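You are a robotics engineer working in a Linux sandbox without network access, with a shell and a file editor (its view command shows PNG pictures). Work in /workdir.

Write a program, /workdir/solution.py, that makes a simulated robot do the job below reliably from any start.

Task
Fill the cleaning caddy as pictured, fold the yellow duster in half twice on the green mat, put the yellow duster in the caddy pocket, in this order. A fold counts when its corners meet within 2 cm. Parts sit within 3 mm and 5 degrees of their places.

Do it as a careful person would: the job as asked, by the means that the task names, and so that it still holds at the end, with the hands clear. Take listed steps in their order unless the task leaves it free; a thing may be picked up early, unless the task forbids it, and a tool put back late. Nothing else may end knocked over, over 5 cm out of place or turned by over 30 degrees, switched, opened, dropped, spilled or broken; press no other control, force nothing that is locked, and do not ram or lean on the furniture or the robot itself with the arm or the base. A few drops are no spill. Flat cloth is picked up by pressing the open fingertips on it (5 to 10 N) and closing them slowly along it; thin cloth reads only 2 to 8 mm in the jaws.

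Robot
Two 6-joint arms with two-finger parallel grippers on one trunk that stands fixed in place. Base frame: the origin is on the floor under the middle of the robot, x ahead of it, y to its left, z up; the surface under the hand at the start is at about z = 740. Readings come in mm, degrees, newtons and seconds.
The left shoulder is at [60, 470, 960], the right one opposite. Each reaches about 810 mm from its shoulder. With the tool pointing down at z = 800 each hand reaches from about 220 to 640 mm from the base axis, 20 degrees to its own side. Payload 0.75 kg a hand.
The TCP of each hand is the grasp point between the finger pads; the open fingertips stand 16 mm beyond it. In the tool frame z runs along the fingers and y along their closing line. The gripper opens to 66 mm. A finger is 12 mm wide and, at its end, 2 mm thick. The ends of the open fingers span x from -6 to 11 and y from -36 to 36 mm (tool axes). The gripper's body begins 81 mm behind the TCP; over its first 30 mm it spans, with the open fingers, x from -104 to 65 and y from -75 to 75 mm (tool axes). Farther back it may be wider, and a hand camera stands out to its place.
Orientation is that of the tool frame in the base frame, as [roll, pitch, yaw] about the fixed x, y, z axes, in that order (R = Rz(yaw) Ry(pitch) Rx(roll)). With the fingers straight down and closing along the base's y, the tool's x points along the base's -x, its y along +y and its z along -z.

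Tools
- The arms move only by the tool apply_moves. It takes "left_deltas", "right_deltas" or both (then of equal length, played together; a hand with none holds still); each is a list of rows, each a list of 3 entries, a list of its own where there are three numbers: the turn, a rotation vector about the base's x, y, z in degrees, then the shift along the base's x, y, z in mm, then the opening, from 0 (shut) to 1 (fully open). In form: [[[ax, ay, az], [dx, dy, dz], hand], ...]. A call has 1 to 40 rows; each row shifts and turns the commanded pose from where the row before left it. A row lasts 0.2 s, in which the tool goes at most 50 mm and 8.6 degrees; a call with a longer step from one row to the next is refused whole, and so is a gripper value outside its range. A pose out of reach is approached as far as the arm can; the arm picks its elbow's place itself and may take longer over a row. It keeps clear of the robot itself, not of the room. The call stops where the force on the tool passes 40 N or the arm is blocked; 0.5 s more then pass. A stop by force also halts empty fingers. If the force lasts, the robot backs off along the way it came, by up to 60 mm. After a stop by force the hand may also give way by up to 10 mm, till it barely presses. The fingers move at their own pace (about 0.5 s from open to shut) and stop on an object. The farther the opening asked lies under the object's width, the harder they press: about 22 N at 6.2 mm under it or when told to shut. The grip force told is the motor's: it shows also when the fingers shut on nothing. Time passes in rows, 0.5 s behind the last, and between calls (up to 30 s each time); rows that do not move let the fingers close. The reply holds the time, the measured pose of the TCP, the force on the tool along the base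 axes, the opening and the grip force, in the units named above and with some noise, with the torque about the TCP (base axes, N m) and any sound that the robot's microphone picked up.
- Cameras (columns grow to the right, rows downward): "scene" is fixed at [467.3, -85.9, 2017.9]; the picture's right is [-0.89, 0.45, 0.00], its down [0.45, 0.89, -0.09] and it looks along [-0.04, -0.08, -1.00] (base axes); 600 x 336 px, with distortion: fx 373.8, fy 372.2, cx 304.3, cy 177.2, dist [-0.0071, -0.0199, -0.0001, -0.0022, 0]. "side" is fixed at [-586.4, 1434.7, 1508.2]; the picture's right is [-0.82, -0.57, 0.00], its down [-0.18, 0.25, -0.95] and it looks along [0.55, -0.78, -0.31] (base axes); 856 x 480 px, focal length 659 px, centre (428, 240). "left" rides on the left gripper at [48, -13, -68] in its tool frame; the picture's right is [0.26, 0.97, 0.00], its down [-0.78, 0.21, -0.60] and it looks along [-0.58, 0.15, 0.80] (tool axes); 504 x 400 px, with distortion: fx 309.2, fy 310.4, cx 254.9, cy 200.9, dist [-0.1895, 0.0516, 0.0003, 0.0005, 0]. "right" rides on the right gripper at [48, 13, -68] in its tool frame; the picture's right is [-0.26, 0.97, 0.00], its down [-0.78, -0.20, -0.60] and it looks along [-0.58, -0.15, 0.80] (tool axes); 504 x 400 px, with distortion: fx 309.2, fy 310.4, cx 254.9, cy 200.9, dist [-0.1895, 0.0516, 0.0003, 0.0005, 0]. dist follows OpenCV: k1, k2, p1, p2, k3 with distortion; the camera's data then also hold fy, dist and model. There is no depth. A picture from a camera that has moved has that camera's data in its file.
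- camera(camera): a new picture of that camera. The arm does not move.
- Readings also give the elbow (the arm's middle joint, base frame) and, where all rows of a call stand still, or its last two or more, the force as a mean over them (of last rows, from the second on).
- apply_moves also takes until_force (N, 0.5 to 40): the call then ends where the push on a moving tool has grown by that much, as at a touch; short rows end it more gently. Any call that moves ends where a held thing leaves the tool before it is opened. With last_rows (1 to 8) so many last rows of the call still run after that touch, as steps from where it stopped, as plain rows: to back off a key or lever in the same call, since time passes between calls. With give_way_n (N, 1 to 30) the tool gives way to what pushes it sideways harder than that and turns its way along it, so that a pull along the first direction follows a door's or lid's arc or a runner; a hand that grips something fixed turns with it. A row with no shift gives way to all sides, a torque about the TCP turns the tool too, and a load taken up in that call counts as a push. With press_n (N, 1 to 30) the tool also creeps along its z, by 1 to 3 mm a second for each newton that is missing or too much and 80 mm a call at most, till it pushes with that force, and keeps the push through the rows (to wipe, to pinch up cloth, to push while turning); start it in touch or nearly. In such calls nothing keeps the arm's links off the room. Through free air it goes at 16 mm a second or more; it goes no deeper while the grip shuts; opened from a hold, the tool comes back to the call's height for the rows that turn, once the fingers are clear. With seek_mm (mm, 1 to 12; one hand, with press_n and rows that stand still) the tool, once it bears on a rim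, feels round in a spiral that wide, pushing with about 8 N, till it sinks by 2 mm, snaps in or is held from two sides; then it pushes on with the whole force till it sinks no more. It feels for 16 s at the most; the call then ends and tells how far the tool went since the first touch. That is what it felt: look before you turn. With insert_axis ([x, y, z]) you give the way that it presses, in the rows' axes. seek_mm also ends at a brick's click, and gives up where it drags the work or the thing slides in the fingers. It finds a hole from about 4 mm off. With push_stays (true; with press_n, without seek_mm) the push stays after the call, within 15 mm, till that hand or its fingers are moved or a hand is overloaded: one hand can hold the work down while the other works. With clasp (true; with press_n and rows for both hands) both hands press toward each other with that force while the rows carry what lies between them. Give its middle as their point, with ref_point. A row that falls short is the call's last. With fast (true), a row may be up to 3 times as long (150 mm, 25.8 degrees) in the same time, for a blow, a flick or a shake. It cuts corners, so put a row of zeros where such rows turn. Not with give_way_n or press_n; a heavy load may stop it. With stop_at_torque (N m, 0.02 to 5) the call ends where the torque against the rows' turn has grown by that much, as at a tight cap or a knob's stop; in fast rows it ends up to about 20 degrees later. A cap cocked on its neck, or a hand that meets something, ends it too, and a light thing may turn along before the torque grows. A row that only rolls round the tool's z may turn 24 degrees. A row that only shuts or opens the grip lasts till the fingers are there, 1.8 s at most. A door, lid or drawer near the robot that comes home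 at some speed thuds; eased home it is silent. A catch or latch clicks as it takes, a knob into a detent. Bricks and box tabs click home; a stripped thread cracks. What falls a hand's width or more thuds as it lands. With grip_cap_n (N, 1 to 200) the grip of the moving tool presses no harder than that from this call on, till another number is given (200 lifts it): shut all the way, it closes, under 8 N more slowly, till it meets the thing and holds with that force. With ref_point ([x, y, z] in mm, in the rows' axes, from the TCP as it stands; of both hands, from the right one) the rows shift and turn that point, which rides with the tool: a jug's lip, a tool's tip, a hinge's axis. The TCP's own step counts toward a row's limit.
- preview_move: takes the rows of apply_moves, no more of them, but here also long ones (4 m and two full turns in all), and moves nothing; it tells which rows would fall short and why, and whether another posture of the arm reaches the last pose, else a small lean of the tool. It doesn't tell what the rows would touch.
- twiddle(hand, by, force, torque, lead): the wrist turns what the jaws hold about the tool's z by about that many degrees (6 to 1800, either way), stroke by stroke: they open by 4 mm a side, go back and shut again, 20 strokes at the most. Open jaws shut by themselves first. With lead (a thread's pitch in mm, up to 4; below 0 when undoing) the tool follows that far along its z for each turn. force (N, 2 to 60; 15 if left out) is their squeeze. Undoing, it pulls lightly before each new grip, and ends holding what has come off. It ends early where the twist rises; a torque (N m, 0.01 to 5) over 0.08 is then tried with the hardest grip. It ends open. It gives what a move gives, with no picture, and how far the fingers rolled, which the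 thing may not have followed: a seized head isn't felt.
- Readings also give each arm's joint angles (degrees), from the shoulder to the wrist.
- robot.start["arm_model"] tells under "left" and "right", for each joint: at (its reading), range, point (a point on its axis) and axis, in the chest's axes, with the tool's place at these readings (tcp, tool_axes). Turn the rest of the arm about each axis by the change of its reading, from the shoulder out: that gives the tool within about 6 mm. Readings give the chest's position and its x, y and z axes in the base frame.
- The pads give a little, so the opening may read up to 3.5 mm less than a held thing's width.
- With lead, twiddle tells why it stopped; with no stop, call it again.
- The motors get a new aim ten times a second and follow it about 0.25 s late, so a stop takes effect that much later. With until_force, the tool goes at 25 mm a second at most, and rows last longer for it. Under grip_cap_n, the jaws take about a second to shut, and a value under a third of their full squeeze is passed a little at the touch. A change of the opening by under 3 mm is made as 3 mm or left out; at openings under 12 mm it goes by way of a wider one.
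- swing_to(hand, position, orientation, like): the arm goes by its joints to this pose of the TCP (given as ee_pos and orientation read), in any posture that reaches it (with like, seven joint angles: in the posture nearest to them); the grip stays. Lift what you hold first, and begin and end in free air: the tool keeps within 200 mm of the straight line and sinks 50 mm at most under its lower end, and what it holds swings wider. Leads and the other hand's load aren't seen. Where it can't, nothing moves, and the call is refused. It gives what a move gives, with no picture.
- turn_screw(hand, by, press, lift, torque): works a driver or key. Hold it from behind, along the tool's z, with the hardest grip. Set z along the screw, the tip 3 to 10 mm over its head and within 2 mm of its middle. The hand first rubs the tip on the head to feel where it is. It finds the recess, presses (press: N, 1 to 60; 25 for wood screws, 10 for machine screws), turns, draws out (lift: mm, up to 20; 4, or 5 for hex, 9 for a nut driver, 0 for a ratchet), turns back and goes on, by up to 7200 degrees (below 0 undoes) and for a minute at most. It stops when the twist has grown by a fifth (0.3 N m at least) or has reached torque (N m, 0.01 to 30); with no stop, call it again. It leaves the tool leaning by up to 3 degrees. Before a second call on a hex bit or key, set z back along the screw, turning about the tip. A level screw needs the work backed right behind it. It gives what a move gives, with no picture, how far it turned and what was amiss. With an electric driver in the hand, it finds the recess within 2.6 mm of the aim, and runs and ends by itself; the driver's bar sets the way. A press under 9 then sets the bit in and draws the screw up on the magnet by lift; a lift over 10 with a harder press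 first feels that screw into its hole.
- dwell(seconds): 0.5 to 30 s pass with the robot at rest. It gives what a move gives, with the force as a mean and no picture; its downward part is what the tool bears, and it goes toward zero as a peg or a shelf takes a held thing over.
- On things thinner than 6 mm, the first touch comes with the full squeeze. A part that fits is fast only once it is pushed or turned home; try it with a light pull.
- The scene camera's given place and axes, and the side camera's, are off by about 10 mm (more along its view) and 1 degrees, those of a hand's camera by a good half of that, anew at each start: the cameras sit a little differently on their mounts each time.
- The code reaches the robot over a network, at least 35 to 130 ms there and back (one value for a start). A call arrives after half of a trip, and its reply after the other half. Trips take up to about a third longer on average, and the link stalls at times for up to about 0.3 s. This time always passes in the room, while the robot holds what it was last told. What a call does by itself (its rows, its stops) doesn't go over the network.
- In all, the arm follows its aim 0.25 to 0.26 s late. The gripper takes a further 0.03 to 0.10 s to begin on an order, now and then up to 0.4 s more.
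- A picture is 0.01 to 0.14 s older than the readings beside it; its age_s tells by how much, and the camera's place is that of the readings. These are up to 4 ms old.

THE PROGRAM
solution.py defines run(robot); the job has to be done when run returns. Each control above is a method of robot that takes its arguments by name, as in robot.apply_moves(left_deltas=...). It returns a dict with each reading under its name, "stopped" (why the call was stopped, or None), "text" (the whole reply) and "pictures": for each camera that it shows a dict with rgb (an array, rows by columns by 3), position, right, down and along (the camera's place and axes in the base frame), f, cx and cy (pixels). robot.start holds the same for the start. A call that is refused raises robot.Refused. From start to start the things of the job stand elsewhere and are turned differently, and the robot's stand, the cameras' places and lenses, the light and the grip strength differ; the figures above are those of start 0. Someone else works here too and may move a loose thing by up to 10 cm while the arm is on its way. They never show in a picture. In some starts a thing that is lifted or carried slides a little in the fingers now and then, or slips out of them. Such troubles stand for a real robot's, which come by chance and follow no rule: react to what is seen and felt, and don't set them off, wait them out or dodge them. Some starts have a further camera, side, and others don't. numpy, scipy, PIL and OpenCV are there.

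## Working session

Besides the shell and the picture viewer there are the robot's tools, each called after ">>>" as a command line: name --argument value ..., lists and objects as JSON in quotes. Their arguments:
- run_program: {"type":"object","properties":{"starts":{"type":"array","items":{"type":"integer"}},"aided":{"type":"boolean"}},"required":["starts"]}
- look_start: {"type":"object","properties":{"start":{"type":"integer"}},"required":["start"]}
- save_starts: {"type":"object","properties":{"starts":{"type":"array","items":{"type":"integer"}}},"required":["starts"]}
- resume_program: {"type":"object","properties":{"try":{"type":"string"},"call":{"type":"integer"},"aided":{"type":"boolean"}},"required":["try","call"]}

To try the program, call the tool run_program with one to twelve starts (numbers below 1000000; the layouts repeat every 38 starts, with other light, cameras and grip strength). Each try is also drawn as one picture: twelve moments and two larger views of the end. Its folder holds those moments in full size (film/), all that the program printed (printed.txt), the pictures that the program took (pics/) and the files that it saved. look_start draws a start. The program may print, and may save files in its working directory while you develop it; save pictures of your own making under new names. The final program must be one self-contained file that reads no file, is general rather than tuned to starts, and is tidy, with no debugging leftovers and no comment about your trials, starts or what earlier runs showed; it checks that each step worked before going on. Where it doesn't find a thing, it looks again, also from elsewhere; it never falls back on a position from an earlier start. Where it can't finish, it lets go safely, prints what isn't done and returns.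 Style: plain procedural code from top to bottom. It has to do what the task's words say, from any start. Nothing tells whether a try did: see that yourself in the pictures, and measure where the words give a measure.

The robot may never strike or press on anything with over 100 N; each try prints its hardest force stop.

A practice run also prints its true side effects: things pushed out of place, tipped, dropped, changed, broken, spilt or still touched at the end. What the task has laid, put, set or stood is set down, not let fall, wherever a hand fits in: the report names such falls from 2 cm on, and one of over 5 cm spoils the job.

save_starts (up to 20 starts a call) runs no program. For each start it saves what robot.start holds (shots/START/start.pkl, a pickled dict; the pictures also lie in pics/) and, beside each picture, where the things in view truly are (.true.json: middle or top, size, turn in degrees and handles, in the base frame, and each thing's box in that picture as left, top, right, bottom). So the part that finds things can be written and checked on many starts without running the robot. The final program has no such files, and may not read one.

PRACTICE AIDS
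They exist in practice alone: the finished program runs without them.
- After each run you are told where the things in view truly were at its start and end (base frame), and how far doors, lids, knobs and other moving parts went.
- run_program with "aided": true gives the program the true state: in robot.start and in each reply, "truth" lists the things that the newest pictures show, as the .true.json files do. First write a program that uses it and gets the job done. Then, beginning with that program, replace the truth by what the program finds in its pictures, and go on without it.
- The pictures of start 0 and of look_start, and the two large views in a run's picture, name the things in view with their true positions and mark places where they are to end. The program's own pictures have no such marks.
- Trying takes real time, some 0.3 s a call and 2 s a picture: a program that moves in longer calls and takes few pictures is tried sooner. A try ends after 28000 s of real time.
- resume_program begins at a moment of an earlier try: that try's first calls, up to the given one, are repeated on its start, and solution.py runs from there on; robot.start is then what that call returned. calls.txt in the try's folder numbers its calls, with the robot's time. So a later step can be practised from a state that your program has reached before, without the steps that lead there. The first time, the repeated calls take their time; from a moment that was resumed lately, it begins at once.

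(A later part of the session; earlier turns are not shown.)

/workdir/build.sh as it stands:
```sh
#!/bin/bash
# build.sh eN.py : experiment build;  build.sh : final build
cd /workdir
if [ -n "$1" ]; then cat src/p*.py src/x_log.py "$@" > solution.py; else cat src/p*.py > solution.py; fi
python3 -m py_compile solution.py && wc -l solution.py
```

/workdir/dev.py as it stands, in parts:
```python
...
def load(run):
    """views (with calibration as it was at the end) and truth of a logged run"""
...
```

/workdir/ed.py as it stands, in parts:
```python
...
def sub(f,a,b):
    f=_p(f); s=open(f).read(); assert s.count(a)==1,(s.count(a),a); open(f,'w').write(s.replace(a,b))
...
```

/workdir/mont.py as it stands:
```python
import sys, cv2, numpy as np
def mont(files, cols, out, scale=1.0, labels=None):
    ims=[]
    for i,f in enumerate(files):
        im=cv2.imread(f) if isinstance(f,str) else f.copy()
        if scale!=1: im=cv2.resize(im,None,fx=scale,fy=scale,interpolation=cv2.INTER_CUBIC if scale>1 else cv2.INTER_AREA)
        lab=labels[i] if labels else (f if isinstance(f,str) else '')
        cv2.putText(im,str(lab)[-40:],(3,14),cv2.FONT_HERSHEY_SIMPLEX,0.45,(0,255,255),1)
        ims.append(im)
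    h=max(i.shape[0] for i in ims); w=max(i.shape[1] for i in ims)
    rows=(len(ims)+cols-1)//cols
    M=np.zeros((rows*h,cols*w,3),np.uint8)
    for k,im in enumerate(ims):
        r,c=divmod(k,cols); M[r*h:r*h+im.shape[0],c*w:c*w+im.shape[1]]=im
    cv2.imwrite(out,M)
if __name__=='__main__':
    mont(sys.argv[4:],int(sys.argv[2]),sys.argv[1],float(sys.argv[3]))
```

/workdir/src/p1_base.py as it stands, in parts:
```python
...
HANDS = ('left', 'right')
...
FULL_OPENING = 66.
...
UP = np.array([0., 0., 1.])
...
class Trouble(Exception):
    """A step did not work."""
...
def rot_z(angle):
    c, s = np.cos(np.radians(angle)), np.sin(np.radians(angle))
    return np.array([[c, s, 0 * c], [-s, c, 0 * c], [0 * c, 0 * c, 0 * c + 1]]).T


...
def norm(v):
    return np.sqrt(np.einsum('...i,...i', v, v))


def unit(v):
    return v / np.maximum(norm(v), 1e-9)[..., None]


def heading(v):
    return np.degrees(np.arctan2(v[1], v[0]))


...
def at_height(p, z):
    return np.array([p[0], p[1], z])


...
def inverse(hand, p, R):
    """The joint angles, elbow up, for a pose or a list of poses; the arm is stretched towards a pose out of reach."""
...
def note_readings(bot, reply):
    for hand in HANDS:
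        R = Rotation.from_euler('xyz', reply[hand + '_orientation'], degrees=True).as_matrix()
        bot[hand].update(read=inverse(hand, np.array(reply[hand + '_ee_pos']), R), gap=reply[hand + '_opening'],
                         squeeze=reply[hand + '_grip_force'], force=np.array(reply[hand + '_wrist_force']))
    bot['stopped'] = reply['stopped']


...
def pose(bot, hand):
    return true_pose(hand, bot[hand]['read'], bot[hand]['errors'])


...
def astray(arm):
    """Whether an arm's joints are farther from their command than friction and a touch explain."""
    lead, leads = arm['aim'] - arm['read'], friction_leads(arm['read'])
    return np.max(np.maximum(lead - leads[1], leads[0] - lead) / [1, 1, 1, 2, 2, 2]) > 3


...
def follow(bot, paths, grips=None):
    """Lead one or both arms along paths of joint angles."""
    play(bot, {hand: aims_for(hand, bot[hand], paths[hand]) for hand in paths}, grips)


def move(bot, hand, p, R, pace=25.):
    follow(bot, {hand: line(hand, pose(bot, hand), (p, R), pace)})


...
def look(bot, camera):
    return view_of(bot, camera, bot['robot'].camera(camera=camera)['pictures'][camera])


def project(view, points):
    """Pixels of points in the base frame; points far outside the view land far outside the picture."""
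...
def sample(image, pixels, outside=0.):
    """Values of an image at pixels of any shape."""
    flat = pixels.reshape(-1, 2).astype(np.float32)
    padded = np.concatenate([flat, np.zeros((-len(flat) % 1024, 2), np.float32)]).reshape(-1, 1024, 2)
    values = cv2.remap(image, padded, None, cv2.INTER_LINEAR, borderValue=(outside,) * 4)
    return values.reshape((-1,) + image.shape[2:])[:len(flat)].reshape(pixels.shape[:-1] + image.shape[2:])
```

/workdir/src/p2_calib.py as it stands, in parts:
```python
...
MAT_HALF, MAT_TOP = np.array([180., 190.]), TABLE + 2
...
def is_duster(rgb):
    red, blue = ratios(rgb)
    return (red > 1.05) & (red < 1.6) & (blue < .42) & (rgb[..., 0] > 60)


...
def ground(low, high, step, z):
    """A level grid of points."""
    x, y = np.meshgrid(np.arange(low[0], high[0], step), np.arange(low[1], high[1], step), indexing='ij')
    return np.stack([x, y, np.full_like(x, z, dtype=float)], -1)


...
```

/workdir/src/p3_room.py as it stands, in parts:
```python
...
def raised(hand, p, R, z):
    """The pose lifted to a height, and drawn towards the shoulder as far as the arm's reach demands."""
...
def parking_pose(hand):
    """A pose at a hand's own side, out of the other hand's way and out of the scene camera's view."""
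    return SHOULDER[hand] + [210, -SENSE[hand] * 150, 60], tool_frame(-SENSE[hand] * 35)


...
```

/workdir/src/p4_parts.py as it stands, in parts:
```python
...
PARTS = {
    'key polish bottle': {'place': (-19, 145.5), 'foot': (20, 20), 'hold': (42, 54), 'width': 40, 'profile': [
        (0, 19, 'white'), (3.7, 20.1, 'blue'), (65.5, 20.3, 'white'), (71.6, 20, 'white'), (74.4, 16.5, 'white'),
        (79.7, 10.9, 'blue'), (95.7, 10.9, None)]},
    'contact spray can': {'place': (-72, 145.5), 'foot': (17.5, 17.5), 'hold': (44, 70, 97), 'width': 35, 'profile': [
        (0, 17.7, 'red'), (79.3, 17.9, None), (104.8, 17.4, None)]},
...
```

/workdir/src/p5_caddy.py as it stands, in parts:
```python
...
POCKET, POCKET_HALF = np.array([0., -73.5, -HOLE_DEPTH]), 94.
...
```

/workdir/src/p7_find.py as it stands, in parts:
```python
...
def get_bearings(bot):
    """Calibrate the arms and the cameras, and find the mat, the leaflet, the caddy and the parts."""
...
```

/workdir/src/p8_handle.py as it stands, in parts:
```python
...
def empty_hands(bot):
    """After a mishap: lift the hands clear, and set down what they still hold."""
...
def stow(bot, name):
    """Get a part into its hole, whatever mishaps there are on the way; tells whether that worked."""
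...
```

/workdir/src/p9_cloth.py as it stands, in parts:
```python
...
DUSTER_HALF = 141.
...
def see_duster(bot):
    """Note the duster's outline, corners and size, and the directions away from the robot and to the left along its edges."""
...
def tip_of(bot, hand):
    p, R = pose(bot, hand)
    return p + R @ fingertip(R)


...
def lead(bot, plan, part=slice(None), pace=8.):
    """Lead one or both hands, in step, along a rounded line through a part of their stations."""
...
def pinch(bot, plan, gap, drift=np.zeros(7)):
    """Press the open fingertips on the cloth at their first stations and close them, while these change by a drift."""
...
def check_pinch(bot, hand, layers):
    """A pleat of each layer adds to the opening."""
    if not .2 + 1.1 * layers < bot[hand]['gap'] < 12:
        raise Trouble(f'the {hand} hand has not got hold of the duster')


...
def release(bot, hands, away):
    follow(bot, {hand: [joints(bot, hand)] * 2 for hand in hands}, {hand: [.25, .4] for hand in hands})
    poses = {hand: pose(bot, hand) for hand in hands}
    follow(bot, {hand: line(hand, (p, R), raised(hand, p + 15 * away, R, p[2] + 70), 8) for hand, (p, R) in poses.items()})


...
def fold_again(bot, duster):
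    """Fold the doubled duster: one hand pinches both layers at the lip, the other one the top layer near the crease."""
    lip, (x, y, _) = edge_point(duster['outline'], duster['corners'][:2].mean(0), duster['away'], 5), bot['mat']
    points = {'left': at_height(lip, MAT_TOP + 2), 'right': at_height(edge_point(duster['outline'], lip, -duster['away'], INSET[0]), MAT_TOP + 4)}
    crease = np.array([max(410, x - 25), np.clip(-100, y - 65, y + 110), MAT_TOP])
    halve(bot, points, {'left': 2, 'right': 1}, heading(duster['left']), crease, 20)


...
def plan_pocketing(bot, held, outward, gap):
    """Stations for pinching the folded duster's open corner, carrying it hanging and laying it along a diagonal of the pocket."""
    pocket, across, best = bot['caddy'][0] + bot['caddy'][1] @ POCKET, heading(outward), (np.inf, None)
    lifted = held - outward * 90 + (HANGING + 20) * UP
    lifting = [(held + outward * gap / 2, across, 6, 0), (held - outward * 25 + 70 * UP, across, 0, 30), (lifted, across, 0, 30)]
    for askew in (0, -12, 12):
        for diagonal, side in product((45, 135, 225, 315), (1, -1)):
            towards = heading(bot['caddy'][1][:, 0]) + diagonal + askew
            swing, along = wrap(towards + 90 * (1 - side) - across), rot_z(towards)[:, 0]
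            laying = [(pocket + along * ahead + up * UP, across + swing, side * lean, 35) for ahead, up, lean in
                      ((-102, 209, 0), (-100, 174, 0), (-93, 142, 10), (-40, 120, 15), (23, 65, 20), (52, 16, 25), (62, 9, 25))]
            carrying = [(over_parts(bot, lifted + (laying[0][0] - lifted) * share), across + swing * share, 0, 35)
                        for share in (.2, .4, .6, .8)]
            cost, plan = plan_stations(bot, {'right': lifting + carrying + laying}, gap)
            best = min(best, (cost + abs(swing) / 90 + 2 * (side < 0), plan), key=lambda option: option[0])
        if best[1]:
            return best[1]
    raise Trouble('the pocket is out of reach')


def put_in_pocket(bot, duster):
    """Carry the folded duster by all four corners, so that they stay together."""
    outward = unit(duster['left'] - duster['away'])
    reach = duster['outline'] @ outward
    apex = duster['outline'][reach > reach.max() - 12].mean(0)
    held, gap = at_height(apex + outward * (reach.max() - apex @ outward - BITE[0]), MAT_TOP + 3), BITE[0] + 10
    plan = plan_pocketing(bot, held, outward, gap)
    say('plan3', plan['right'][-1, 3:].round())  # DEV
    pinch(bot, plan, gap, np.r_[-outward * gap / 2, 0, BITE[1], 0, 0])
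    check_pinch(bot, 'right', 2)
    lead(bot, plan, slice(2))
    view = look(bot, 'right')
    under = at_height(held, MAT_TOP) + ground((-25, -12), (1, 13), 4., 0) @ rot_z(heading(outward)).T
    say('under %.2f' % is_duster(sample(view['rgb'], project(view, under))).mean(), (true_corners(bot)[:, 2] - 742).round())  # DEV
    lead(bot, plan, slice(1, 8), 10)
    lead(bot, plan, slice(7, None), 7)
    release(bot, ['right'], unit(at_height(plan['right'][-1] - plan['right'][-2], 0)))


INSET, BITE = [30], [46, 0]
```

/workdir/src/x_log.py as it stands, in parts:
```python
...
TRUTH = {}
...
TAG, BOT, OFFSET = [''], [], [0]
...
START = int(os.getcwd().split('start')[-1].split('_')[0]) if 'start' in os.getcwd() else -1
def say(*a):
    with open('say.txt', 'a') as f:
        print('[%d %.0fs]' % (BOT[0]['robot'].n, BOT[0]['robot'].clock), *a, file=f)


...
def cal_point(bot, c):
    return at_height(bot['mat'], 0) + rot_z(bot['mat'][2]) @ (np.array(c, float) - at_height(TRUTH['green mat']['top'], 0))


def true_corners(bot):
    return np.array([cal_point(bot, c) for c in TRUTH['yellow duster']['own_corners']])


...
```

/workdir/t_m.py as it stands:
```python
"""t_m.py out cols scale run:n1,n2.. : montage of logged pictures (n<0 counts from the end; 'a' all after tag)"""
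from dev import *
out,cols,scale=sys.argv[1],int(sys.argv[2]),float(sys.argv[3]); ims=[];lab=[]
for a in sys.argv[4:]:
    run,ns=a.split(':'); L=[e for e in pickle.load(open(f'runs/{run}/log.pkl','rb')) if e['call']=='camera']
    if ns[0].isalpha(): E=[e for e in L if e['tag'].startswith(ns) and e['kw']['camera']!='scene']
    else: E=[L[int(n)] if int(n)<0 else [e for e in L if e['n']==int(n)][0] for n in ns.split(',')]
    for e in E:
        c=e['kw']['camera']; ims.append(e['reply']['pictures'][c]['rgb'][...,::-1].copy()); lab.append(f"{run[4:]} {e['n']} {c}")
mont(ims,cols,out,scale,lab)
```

```bash
cd /workdir; cat > t_r3.py <<'E'
"""corner offsets along the fingers/diagonal through the pocket transfer"""
from dev import *
for run in sys.argv[1:]:
    L=pickle.load(open(f'runs/{run}/log.pkl','rb')); bot=pickle.load(open(f'runs/{run}/bot.pkl','rb'))
    f=lambda a:'('+' '.join('%3.0f'%x for x in a)+')'
    T={}; print(run); last=None
    for e in L:
        T.update({t['name']:t for t in e['reply'].get('truth',[])})
        if e['tag'].endswith('3') and e['call']!='camera':
            D=T['yellow duster']; m=T['green mat']['top']
            C=np.array([at_height(bot['mat'],0)+rot_z(bot['mat'][2])@(np.array(c)-at_height(m,0)) for c in D['own_corners']])
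            b={h:dict(errors=bot[h]['errors']) for h in HANDS}; note_readings(b,e['reply'])
            p,R=pose(b,'right'); tip=tip_of(b,'right')
            if norm(tip-C[1])>120: continue
            ax=unit(at_height(R[:,1],0)); 
            if last is None: sg=np.sign(ax@(C.mean(0)-cal(D['centre']))) if 0 else np.sign(ax@(np.mean(D['own_corners'],0)-np.array(D['centre'])))
            last=1; ax=ax*sg; F=np.c_[ax,np.cross(UP,ax),UP]
            print(e['n'],*[f((C[i]-at_height(tip,742))@F) for i in (0,3,2,1)],'tipz %.0f g%.1f lean %.0f tilt %.0f'%(tip[2]-742,b['right']['gap'],np.degrees(np.arcsin(-R[:,2]@ax)),np.degrees(np.arcsin(R[:,2]@F[:,1]))))
E
python3 t_r3.py 034_start0 034_start28 033_start101 034_start11 034_start10
```

```text
034_start0
75 ( 19  -9   1) ( 12   5   2) ( 21   3   4) ( 16  -2   7) tipz 43 g55.9 lean 6 tilt 0
76 ( 20  -9   1) ( 14   4   2) ( 23   2   4) ( 18  -3   7) tipz 9 g55.9 lean 6 tilt -0
78 (  2 -12   8) (  1   2   3) (  1   1  10) (  3  -6  18) tipz 4 g3.4 lean 6 tilt -0
79 (  1 -11  77) (  1   2  71) (  0   1  79) (  1  -6  87) tipz 72 g3.4 lean 0 tilt 0
81 (  2 -11 207) (  1   1 201) (  1   0 209) (  1  -6 217) tipz 200 g3.4 lean -0 tilt 0
82 (  2 -11 219) (  2   2 213) (  1   1 221) (  2  -6 229) tipz 212 g3.4 lean -0 tilt 0
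83 (  3 -11  20) (  1   1  14) (  2   0  22) (  5  -5  30) tipz 14 g3.4 lean 15 tilt -0
84 (  3 -11  20) (  1   1  14) (  3   1  22) (  4  -5  29) tipz 14 g3.4 lean 15 tilt -0
85 ( 19 -15  14) ( 11  -0   8) ( 13   1  19) ( 14  -7  29) tipz 13 g26.6 lean 15 tilt -0
86 (  9 -16   6) ( -4   0   5) ( 15  -3  15) ( 13 -10  14) tipz 83 g26.6 lean 15 tilt 0
034_start28
76 ( 11 -11   1) (  8   4   2) ( 20   0   3) ( 15  -4   7) tipz 45 g55.8 lean 6 tilt -0
77 ( 12 -11   1) (  9   5   2) ( 22   1   3) ( 16  -4   7) tipz 8 g55.8 lean 6 tilt -0
79 (  3 -13   8) (  3   3   8) (  4  -1  10) (  6  -4  18) tipz 3 g4.1 lean 17 tilt -0
80 (  2 -13  80) (  1   3  79) (  2  -0  81) (  2  -5  89) tipz 73 g3.7 lean 0 tilt 0
82 (  1 -13 212) (  2   3 212) (  1  -0 214) (  2  -5 221) tipz 207 g3.7 lean -0 tilt 0
83 (  2 -13 216) (  2   3 216) (  2  -0 217) (  2  -5 225) tipz 211 g3.7 lean -0 tilt -0
84 (  4 -13  18) (  4   3  17) (  5  -1  19) (  8  -4  27) tipz 14 g4.1 lean 25 tilt -0
85 (  5 -13  18) (  5   3  17) (  4  -1  19) (  9  -4  26) tipz 13 g4.1 lean 25 tilt -0
86 ( 14 -13   6) ( 15   3  13) ( 15  -1  13) ( 19  -6  20) tipz 12 g26.9 lean 25 tilt -0
87 (  1 -12   5) (  3   4   8) ( 17  -0   5) ( 16  -6   6) tipz 80 g26.9 lean 25 tilt -1
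033_start101
31 ( 16  -9   1) ( 15   1   1) ( 21   3   3) ( 19  -5   7) tipz 42 g54.8 lean 6 tilt 0
32 ( 17  -7   1) ( 15   2   1) ( 21   4   3) ( 20  -4   7) tipz 8 g54.8 lean 6 tilt -0
33 (  3  -8   9) (  2   1   3) (  2   4  10) (  3  -3  11) tipz 3 g4.6 lean 6 tilt -0
35 (  3  -8 203) (  2   0 197) (  2   4 204) (  1  -4 205) tipz 196 g4.3 lean -0 tilt -0
36 (  2  -9 220) (  2   1 214) (  2   3 221) (  1  -4 222) tipz 213 g4.3 lean -0 tilt 0
38 (  4  -8  19) (  1   0  14) (  4   4  20) (  4  -4  22) tipz 14 g4.6 lean 25 tilt -0
39 (  4  -8  19) (  1  -0  13) (  4   4  20) (  5  -3  22) tipz 13 g4.6 lean 25 tilt -0
40 ( 15  -7  15) ( 11   0   8) ( 14   4  14) ( 15  -2  16) tipz 12 g26.4 lean 25 tilt -0
41 (  7  -9   5) (  4   2   5) ( 15   3   9) ( 16  -3   8) tipz 81 g26.4 lean 25 tilt -0
034_start11
75 ( 20  -9   1) ( 19  -2   2) ( 28  -1   4) ( 23  -4   7) tipz 44 g63.9 lean 6 tilt -0
76 ( 19  -8   1) ( 18  -2   2) ( 27  -1   4) ( 22  -3   7) tipz 9 g63.9 lean 6 tilt -0
78 (  2 -10   7) (  1  -5   5) (  2  -0   9) (  6   2  23) tipz 2 g4.1 lean 11 tilt 0
79 (  1 -11  80) (  1  -4  77) (  1   0  81) (  1   1  96) tipz 75 g4.1 lean 0 tilt 0
81 (  0 -12 215) (  0  -6 213) (  0  -1 217) (  2  -0 232) tipz 211 g4.1 lean 0 tilt -0
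82 (  0 -13 217) (  1  -6 215) (  0  -2 219) (  1   0 233) tipz 212 g4.1 lean -0 tilt -0
83 (  3 -12  19) (  1  -6  16) (  3  -1  21) ( 10   0  33) tipz 15 g4.1 lean 25 tilt -0
84 (  3 -11  19) (  1  -6  16) (  3  -1  21) ( 10   0  33) tipz 15 g4.1 lean 25 tilt -0
85 ( 17 -12  11) ( 11  -5  12) ( 13  -0  15) ( 17  -1  32) tipz 14 g25.8 lean 25 tilt -0
86 (  6 -10   5) (  9  -1   5) ( 19  -0   6) ( 19  -1   9) tipz 85 g25.8 lean 26 tilt -0
034_start10
74 ( 23 -10   1) ( 17   9   2) ( 22  11   3) ( 22   5   7) tipz 42 g63.7 lean 6 tilt -1
75 ( 24 -12   1) ( 17   6   2) ( 23   9   3) ( 23   3   7) tipz 7 g63.7 lean 6 tilt -0
77 (  4 -12  11) (  2   3   3) (  3   6   9) (  4   3  16) tipz 3 g3.6 lean 11 tilt -0
78 (  3 -12  85) (  1   4  73) (  1   6  79) (  1   4  87) tipz 73 g3.6 lean 0 tilt -0
80 (101 -48  10) (  1   4 212) (  1   6 218) (  1   4 225) tipz 211 g3.2 lean -0 tilt 0
81 (104 -50  12) (  1   4 212) (  1   6 218) (  1   4 225) tipz 211 g3.2 lean -0 tilt 0
82 (  3 -66   6) (  1   3  14) (  4   6  20) (  7   3  27) tipz 14 g3.2 lean 25 tilt -1
83 (  3 -66   6) (  1   3  14) (  4   6  20) (  8   3  27) tipz 14 g3.2 lean 25 tilt -1
84 (  2 -65   6) (  8   1   5) ( 14   6  15) ( 17   3  20) tipz 13 g26.3 lean 25 tilt -1
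85 (-13 -66   6) ( -6   0   5) ( 15   5  11) ( 14  -0  10) tipz 83 g26.3 lean 25 tilt -1
```

```bash
cd /workdir; python3 t_m.py v/a.png 3 1 034_start0:80,88 034_start28:81 034_start10:79 034_start11:80,88; python3 - <<'E'
import pickle
for s in (0,28):
  L=pickle.load(open(f'runs/034_start{s}/log.pkl','rb'))
  for e in L:
    t=[t for t in e['reply'].get('truth',[]) if t['name']=='yellow duster']
    if t and e['tag'].endswith('3') and e['call']!='camera': print(e['n'],t[0]['centre'],t[0]['corners'],t[0]['top_z'])
E
```

```text
73 [357.0, -131.0, 747.0] [[268.0, -89.0, 746.0], [310.0, -218.0, 763.0], [434.0, -178.0, 744.0], [402.0, -43.0, 752.0]] 766.0
75 [357.0, -131.0, 747.0] [[268.0, -89.0, 746.0], [310.0, -218.0, 763.0], [434.0, -178.0, 744.0], [402.0, -43.0, 752.0]] 766.0
76 [357.0, -131.0, 747.0] [[268.0, -89.0, 746.0], [310.0, -218.0, 763.0], [434.0, -178.0, 744.0], [402.0, -43.0, 752.0]] 766.0
78 [353.0, -129.0, 748.0] [[308.0, -85.0, 746.0], [299.0, -207.0, 766.0], [427.0, -177.0, 743.0], [397.0, -41.0, 752.0]] 770.0
79 [363.0, -138.0, 767.0] [[325.0, -124.0, 808.0], [308.0, -222.0, 767.0], [431.0, -182.0, 743.0], [397.0, -47.0, 755.0]] 838.0
81 [463.0, -481.0, 878.0] [[380.0, -497.0, 860.0], [409.0, -533.0, 868.0], [516.0, -410.0, 871.0], [509.0, -402.0, 874.0]] 968.0
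82 [492.0, -600.0, 890.0] [[408.0, -609.0, 872.0], [444.0, -649.0, 871.0], [550.0, -534.0, 883.0], [544.0, -525.0, 886.0]] 980.0
83 [423.0, -529.0, 752.0] [[339.0, -586.0, 756.0], [477.0, -607.0, 754.0], [496.0, -468.0, 760.0], [374.0, -480.0, 780.0]] 782.0
84 [423.0, -529.0, 752.0] [[339.0, -586.0, 756.0], [476.0, -607.0, 754.0], [495.0, -468.0, 760.0], [374.0, -480.0, 780.0]] 782.0
85 [423.0, -528.0, 752.0] [[339.0, -585.0, 757.0], [477.0, -607.0, 751.0], [497.0, -467.0, 759.0], [380.0, -458.0, 756.0]] 779.0
86 [422.0, -528.0, 751.0] [[339.0, -586.0, 756.0], [477.0, -607.0, 751.0], [497.0, -467.0, 759.0], [363.0, -458.0, 757.0]] 772.0
87 [422.0, -528.0, 751.0] [[339.0, -586.0, 756.0], [477.0, -607.0, 751.0], [497.0, -467.0, 759.0], [363.0, -458.0, 757.0]] 772.0
89 [422.0, -528.0, 751.0] [[339.0, -586.0, 756.0], [477.0, -607.0, 751.0], [497.0, -467.0, 759.0], [363.0, -458.0, 757.0]] 772.0
74 [387.0, -79.0, 747.0] [[296.0, -34.0, 745.0], [334.0, -168.0, 754.0], [468.0, -122.0, 747.0], [429.0, 9.0, 754.0]] 765.0
76 [387.0, -79.0, 747.0] [[296.0, -34.0, 745.0], [334.0, -168.0, 754.0], [468.0, -122.0, 747.0], [429.0, 9.0, 754.0]] 765.0
77 [387.0, -79.0, 747.0] [[296.0, -34.0, 745.0], [334.0, -168.0, 754.0], [468.0, -122.0, 747.0], [429.0, 9.0, 754.0]] 765.0
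79 [380.0, -77.0, 748.0] [[311.0, -68.0, 749.0], [319.0, -159.0, 753.0], [458.0, -124.0, 745.0], [426.0, 10.0, 753.0]] 771.0
80 [393.0, -84.0, 767.0] [[347.0, -80.0, 807.0], [325.0, -161.0, 761.0], [464.0, -131.0, 746.0], [431.0, 4.0, 757.0]] 841.0
82 [529.0, -388.0, 880.0] [[452.0, -441.0, 878.0], [531.0, -433.0, 844.0], [573.0, -365.0, 842.0], [535.0, -306.0, 874.0]] 974.0
83 [571.0, -503.0, 884.0] [[489.0, -547.0, 882.0], [556.0, -548.0, 855.0], [614.0, -482.0, 845.0], [583.0, -421.0, 881.0]] 977.0
84 [499.0, -434.0, 752.0] [[435.0, -394.0, 776.0], [423.0, -507.0, 753.0], [571.0, -497.0, 757.0], [557.0, -358.0, 756.0]] 780.0
85 [498.0, -434.0, 751.0] [[435.0, -394.0, 776.0], [423.0, -507.0, 753.0], [571.0, -497.0, 757.0], [557.0, -358.0, 756.0]] 779.0
86 [499.0, -434.0, 751.0] [[442.0, -373.0, 771.0], [423.0, -507.0, 754.0], [573.0, -498.0, 754.0], [558.0, -358.0, 756.0]] 772.0
87 [499.0, -434.0, 750.0] [[423.0, -375.0, 747.0], [423.0, -507.0, 754.0], [573.0, -498.0, 755.0], [558.0, -358.0, 756.0]] 766.0
88 [499.0, -434.0, 750.0] [[423.0, -375.0, 747.0], [423.0, -507.0, 754.0], [573.0, -498.0, 755.0], [558.0, -358.0, 756.0]] 766.0
90 [499.0, -434.0, 750.0] [[423.0, -375.0, 747.0], [423.0, -507.0, 754.0], [573.0, -498.0, 755.0], [558.0, -358.0, 756.0]] 766.0
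```

View /workdir/v/a.png

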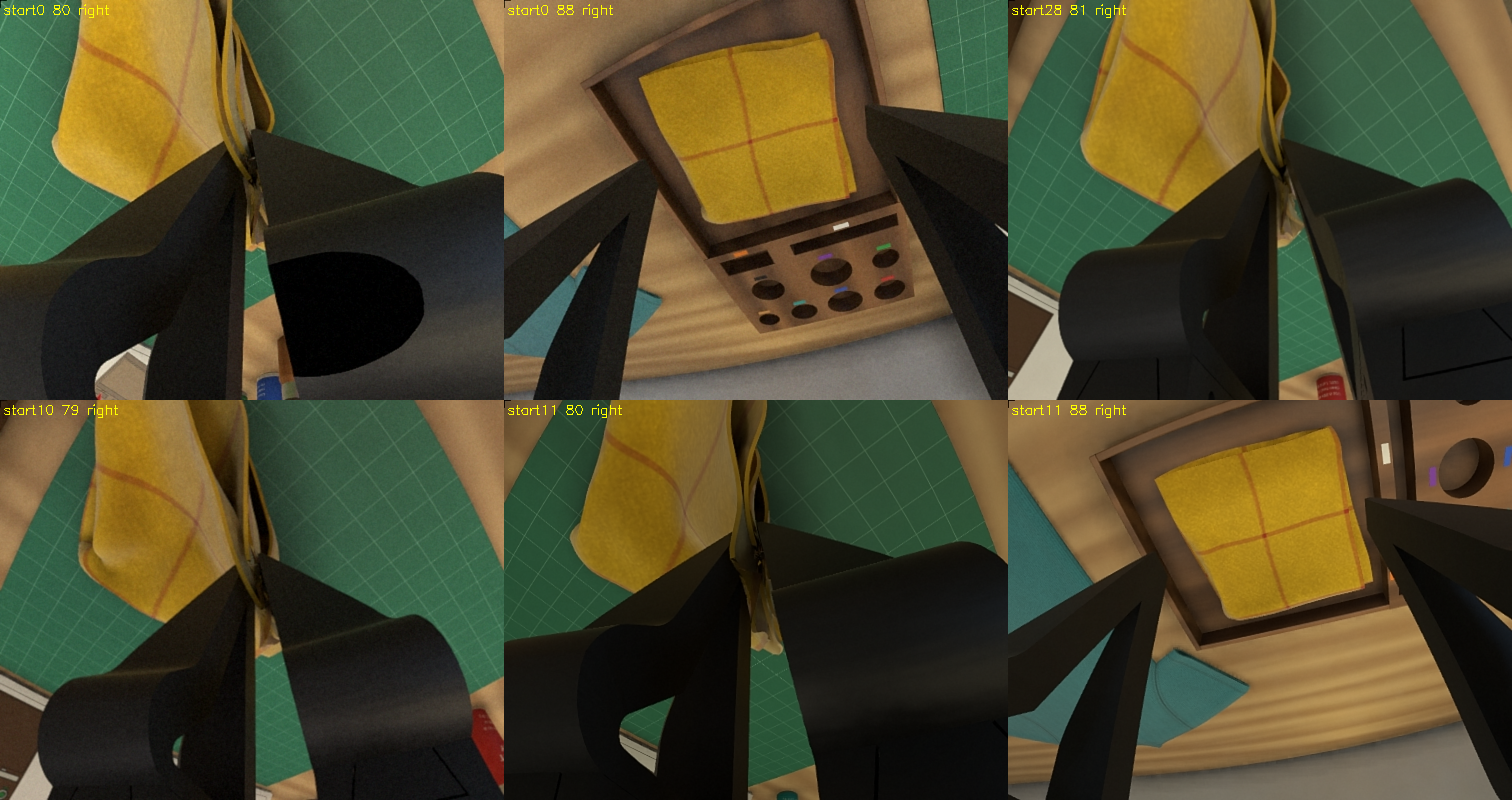

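```bash
cd /workdir; cat ed.py; cp -r src src_bak_ctx7; python3 - <<'E'
from ed import *
f='src/p9_cloth.py'
sub('src/p1_base.py',"/ [1, 1, 1, 2, 2, 2]) > 3","/ [3, 3.5, 5, 6, 6, 6]) > 1")
sub(f,"-duster['away'], INSET[0]), MAT_TOP + 4)}","-duster['away'], 30), MAT_TOP + 4)}")
sub(f,"(held + outward * gap / 2, across, 6, 0)","(held + outward * gap / 2, across, CFG['lean'], 0)")
sub(f,"(23, 65, 20), (52, 16, 25), (62, 9, 25))]","(23, 65, .8 * CFG['end']), (50 - CFG['h'] / 3, 7 + CFG['h'], CFG['end']), (60 - CFG['h'] / 3, CFG['h'], CFG['end']))]")
s=open(f).read()
i=s.index("def put_in_pocket")
s=s[:i]+'''def lay_back(bot, plan, outward):
    """Undo the first lift of the folded duster's corner."""
    lead(bot, {'right': plan['right'][1::-1] + np.r_[6 * UP, 0, 0, 0, 0]})
    drop_corner(bot, outward)


def drop_corner(bot, outward):
    """Open the right hand so that its outer finger leaves the pleated corner room to unfold."""
    p, R = pose(bot, 'right')
    aside = p + outward * CFG['shift'] + CFG['rise'] * UP
    follow(bot, {'right': [inverse('right', p + (aside - p) * share, R) for share in (.6, 1, 1)]}, {'right': [CFG['open'] / FULL_OPENING]})
    move(bot, 'right', *raised('right', aside, R, aside[2] + 70), 8)


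def put_in_pocket(bot, duster):
    """Carry the folded duster by all four corners, so that they stay together."""
    outward = unit(duster['left'] - duster['away'])
    reach = duster['outline'] @ outward
    apex = duster['outline'][reach > reach.max() - 12].mean(0)
    held, gap = at_height(apex + outward * (reach.max() - apex @ outward - CFG['bite']), MAT_TOP + 3), CFG['bite'] + 10
    plan = plan_pocketing(bot, held, outward, gap)
    say('plan3', plan['right'][-1, 3:].round())  # DEV
    pinch(bot, plan, gap, np.r_[-outward * gap / 2, 0, CFG['drift'], 0, 0])
    check_pinch(bot, 'right', 2)
    lead(bot, plan, slice(2))
    view = look(bot, 'right')
    under = at_height(held, MAT_TOP) + ground((-25, -12), (1, 13), 4., 0) @ rot_z(heading(outward)).T
    left_behind = is_duster(sample(view['rgb'], project(view, under))).mean()
    say('under %.2f' % left_behind, (true_corners(bot)[:, 2] - 742).round())  # DEV
    if left_behind > .5:
        lay_back(bot, plan, outward)
        raise Trouble("the duster's lowest layer was not caught")
    lead(bot, plan, slice(1, 8), 10)
    lead(bot, plan, slice(7, None), 7)
    drop_corner(bot, unit(at_height(plan['right'][-1] - plan['right'][-2], 0)))


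def is_in_pocket(bot, duster):
    p, R = bot['caddy']
    return np.abs((duster['outline'] - p) @ R - POCKET)[:, :2].max() < POCKET_HALF + 6


def free_hands(bot):
    """After a mishap: lower what the hands hold of the duster, let go and lift them."""
    low = [hand for hand in HANDS if norm(pose(bot, hand)[0] - parking_pose(hand)[0]) > 50]
    if low:
        release(bot, low, np.zeros(3))


def tidy_duster(bot):
    """Fold the duster and put it away, each time going by how large it looks; tells whether that worked."""
    mishap = False
    for _ in range(9):
        try:
            if mishap:
                free_hands(bot)
            duster, mishap = see_duster(bot), False
            say('R', corner_report(bot))  # DEV
            layers = 4 * DUSTER_HALF ** 2 / duster['area']
            if layers > 2.7 and is_in_pocket(bot, duster):
                return True
            TAG[0] = 'yellow duster %d' % (1 if layers < 1.4 else 2 if layers < 2.7 else 3)  # DEV
            (fold_once if layers < 1.4 else fold_again if layers < 2.7 else put_in_pocket)(bot, duster)
        except Trouble as trouble:
            print(f'{trouble}; trying again')
            say('TROUBLE', trouble)  # DEV
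            mishap = True
    return False


CFG = {'bite': 46, 'lean': 6, 'drift': 0, 'h': 9, 'end': 25, 'shift': 25, 'rise': 8, 'open': 50}
'''
open(f,'w').write(s)
open('src/x_log.py','a').write('''

def corner_report(bot):
    if 'yellow duster' not in TRUTH or 'green mat' not in TRUTH:
        return ''
    T = true_corners(bot)
    out = unit(at_height(T.mean(0) - cal_point(bot, TRUTH['yellow duster']['centre']), 0))
    D = (T[[0, 3, 2, 1]] - T[1]) @ rot_z(heading(out))
    worst = max(norm(a - b) for a in T for b in T)
    pairs = 'pairs %.0f %.0f' % (norm(T[0] - T[3]), norm(T[1] - T[2]))
    return pairs if worst > 200 else '%s %s z%.0f max %.0f' % (D[:3, 0].round().astype(int), D[:3, 1].round().astype(int), T[:, 2].max(), worst)
''')
E
cat > e20.py <<'E'
STARTS = [1, 4, 7, 8, 9, 12, 13, 14, 15, 19, 20, 22]
RELEASES = [dict(h=9, end=25, shift=25, rise=8, open=50), dict(h=25, end=25, shift=25, rise=0, open=62),
            dict(h=9, end=0, shift=25, rise=5, open=50), dict(h=42, end=25, shift=25, rise=0, open=66)]


def experiment(bot):
    k = STARTS.index(START)
    CFG.update(RELEASES[k % 4], lean=(4, 5, 6)[k % 3])
    say('cfg', *CFG.values())
    get_bearings(bot)
    for name in PARTS:
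        if not stow(bot, name):
            print('FAILED', name)
            empty_hands(bot)
    print('duster', tidy_duster(bot), 'calls', bot['robot'].n)
E
./build.sh e20.py
```

```text
import os
def _p(f): return f if os.path.exists(f) else '/workdir/src/'+f
def sub(f,a,b):
    f=_p(f); s=open(f).read(); assert s.count(a)==1,(s.count(a),a); open(f,'w').write(s.replace(a,b))
def between(f,a,b,new):
    f=_p(f); s=open(f).read(); i=s.index(a); j=s.index(b,i) if b else len(s); open(f,'w').write(s[:i]+new+s[j:])
2106 solution.py
```

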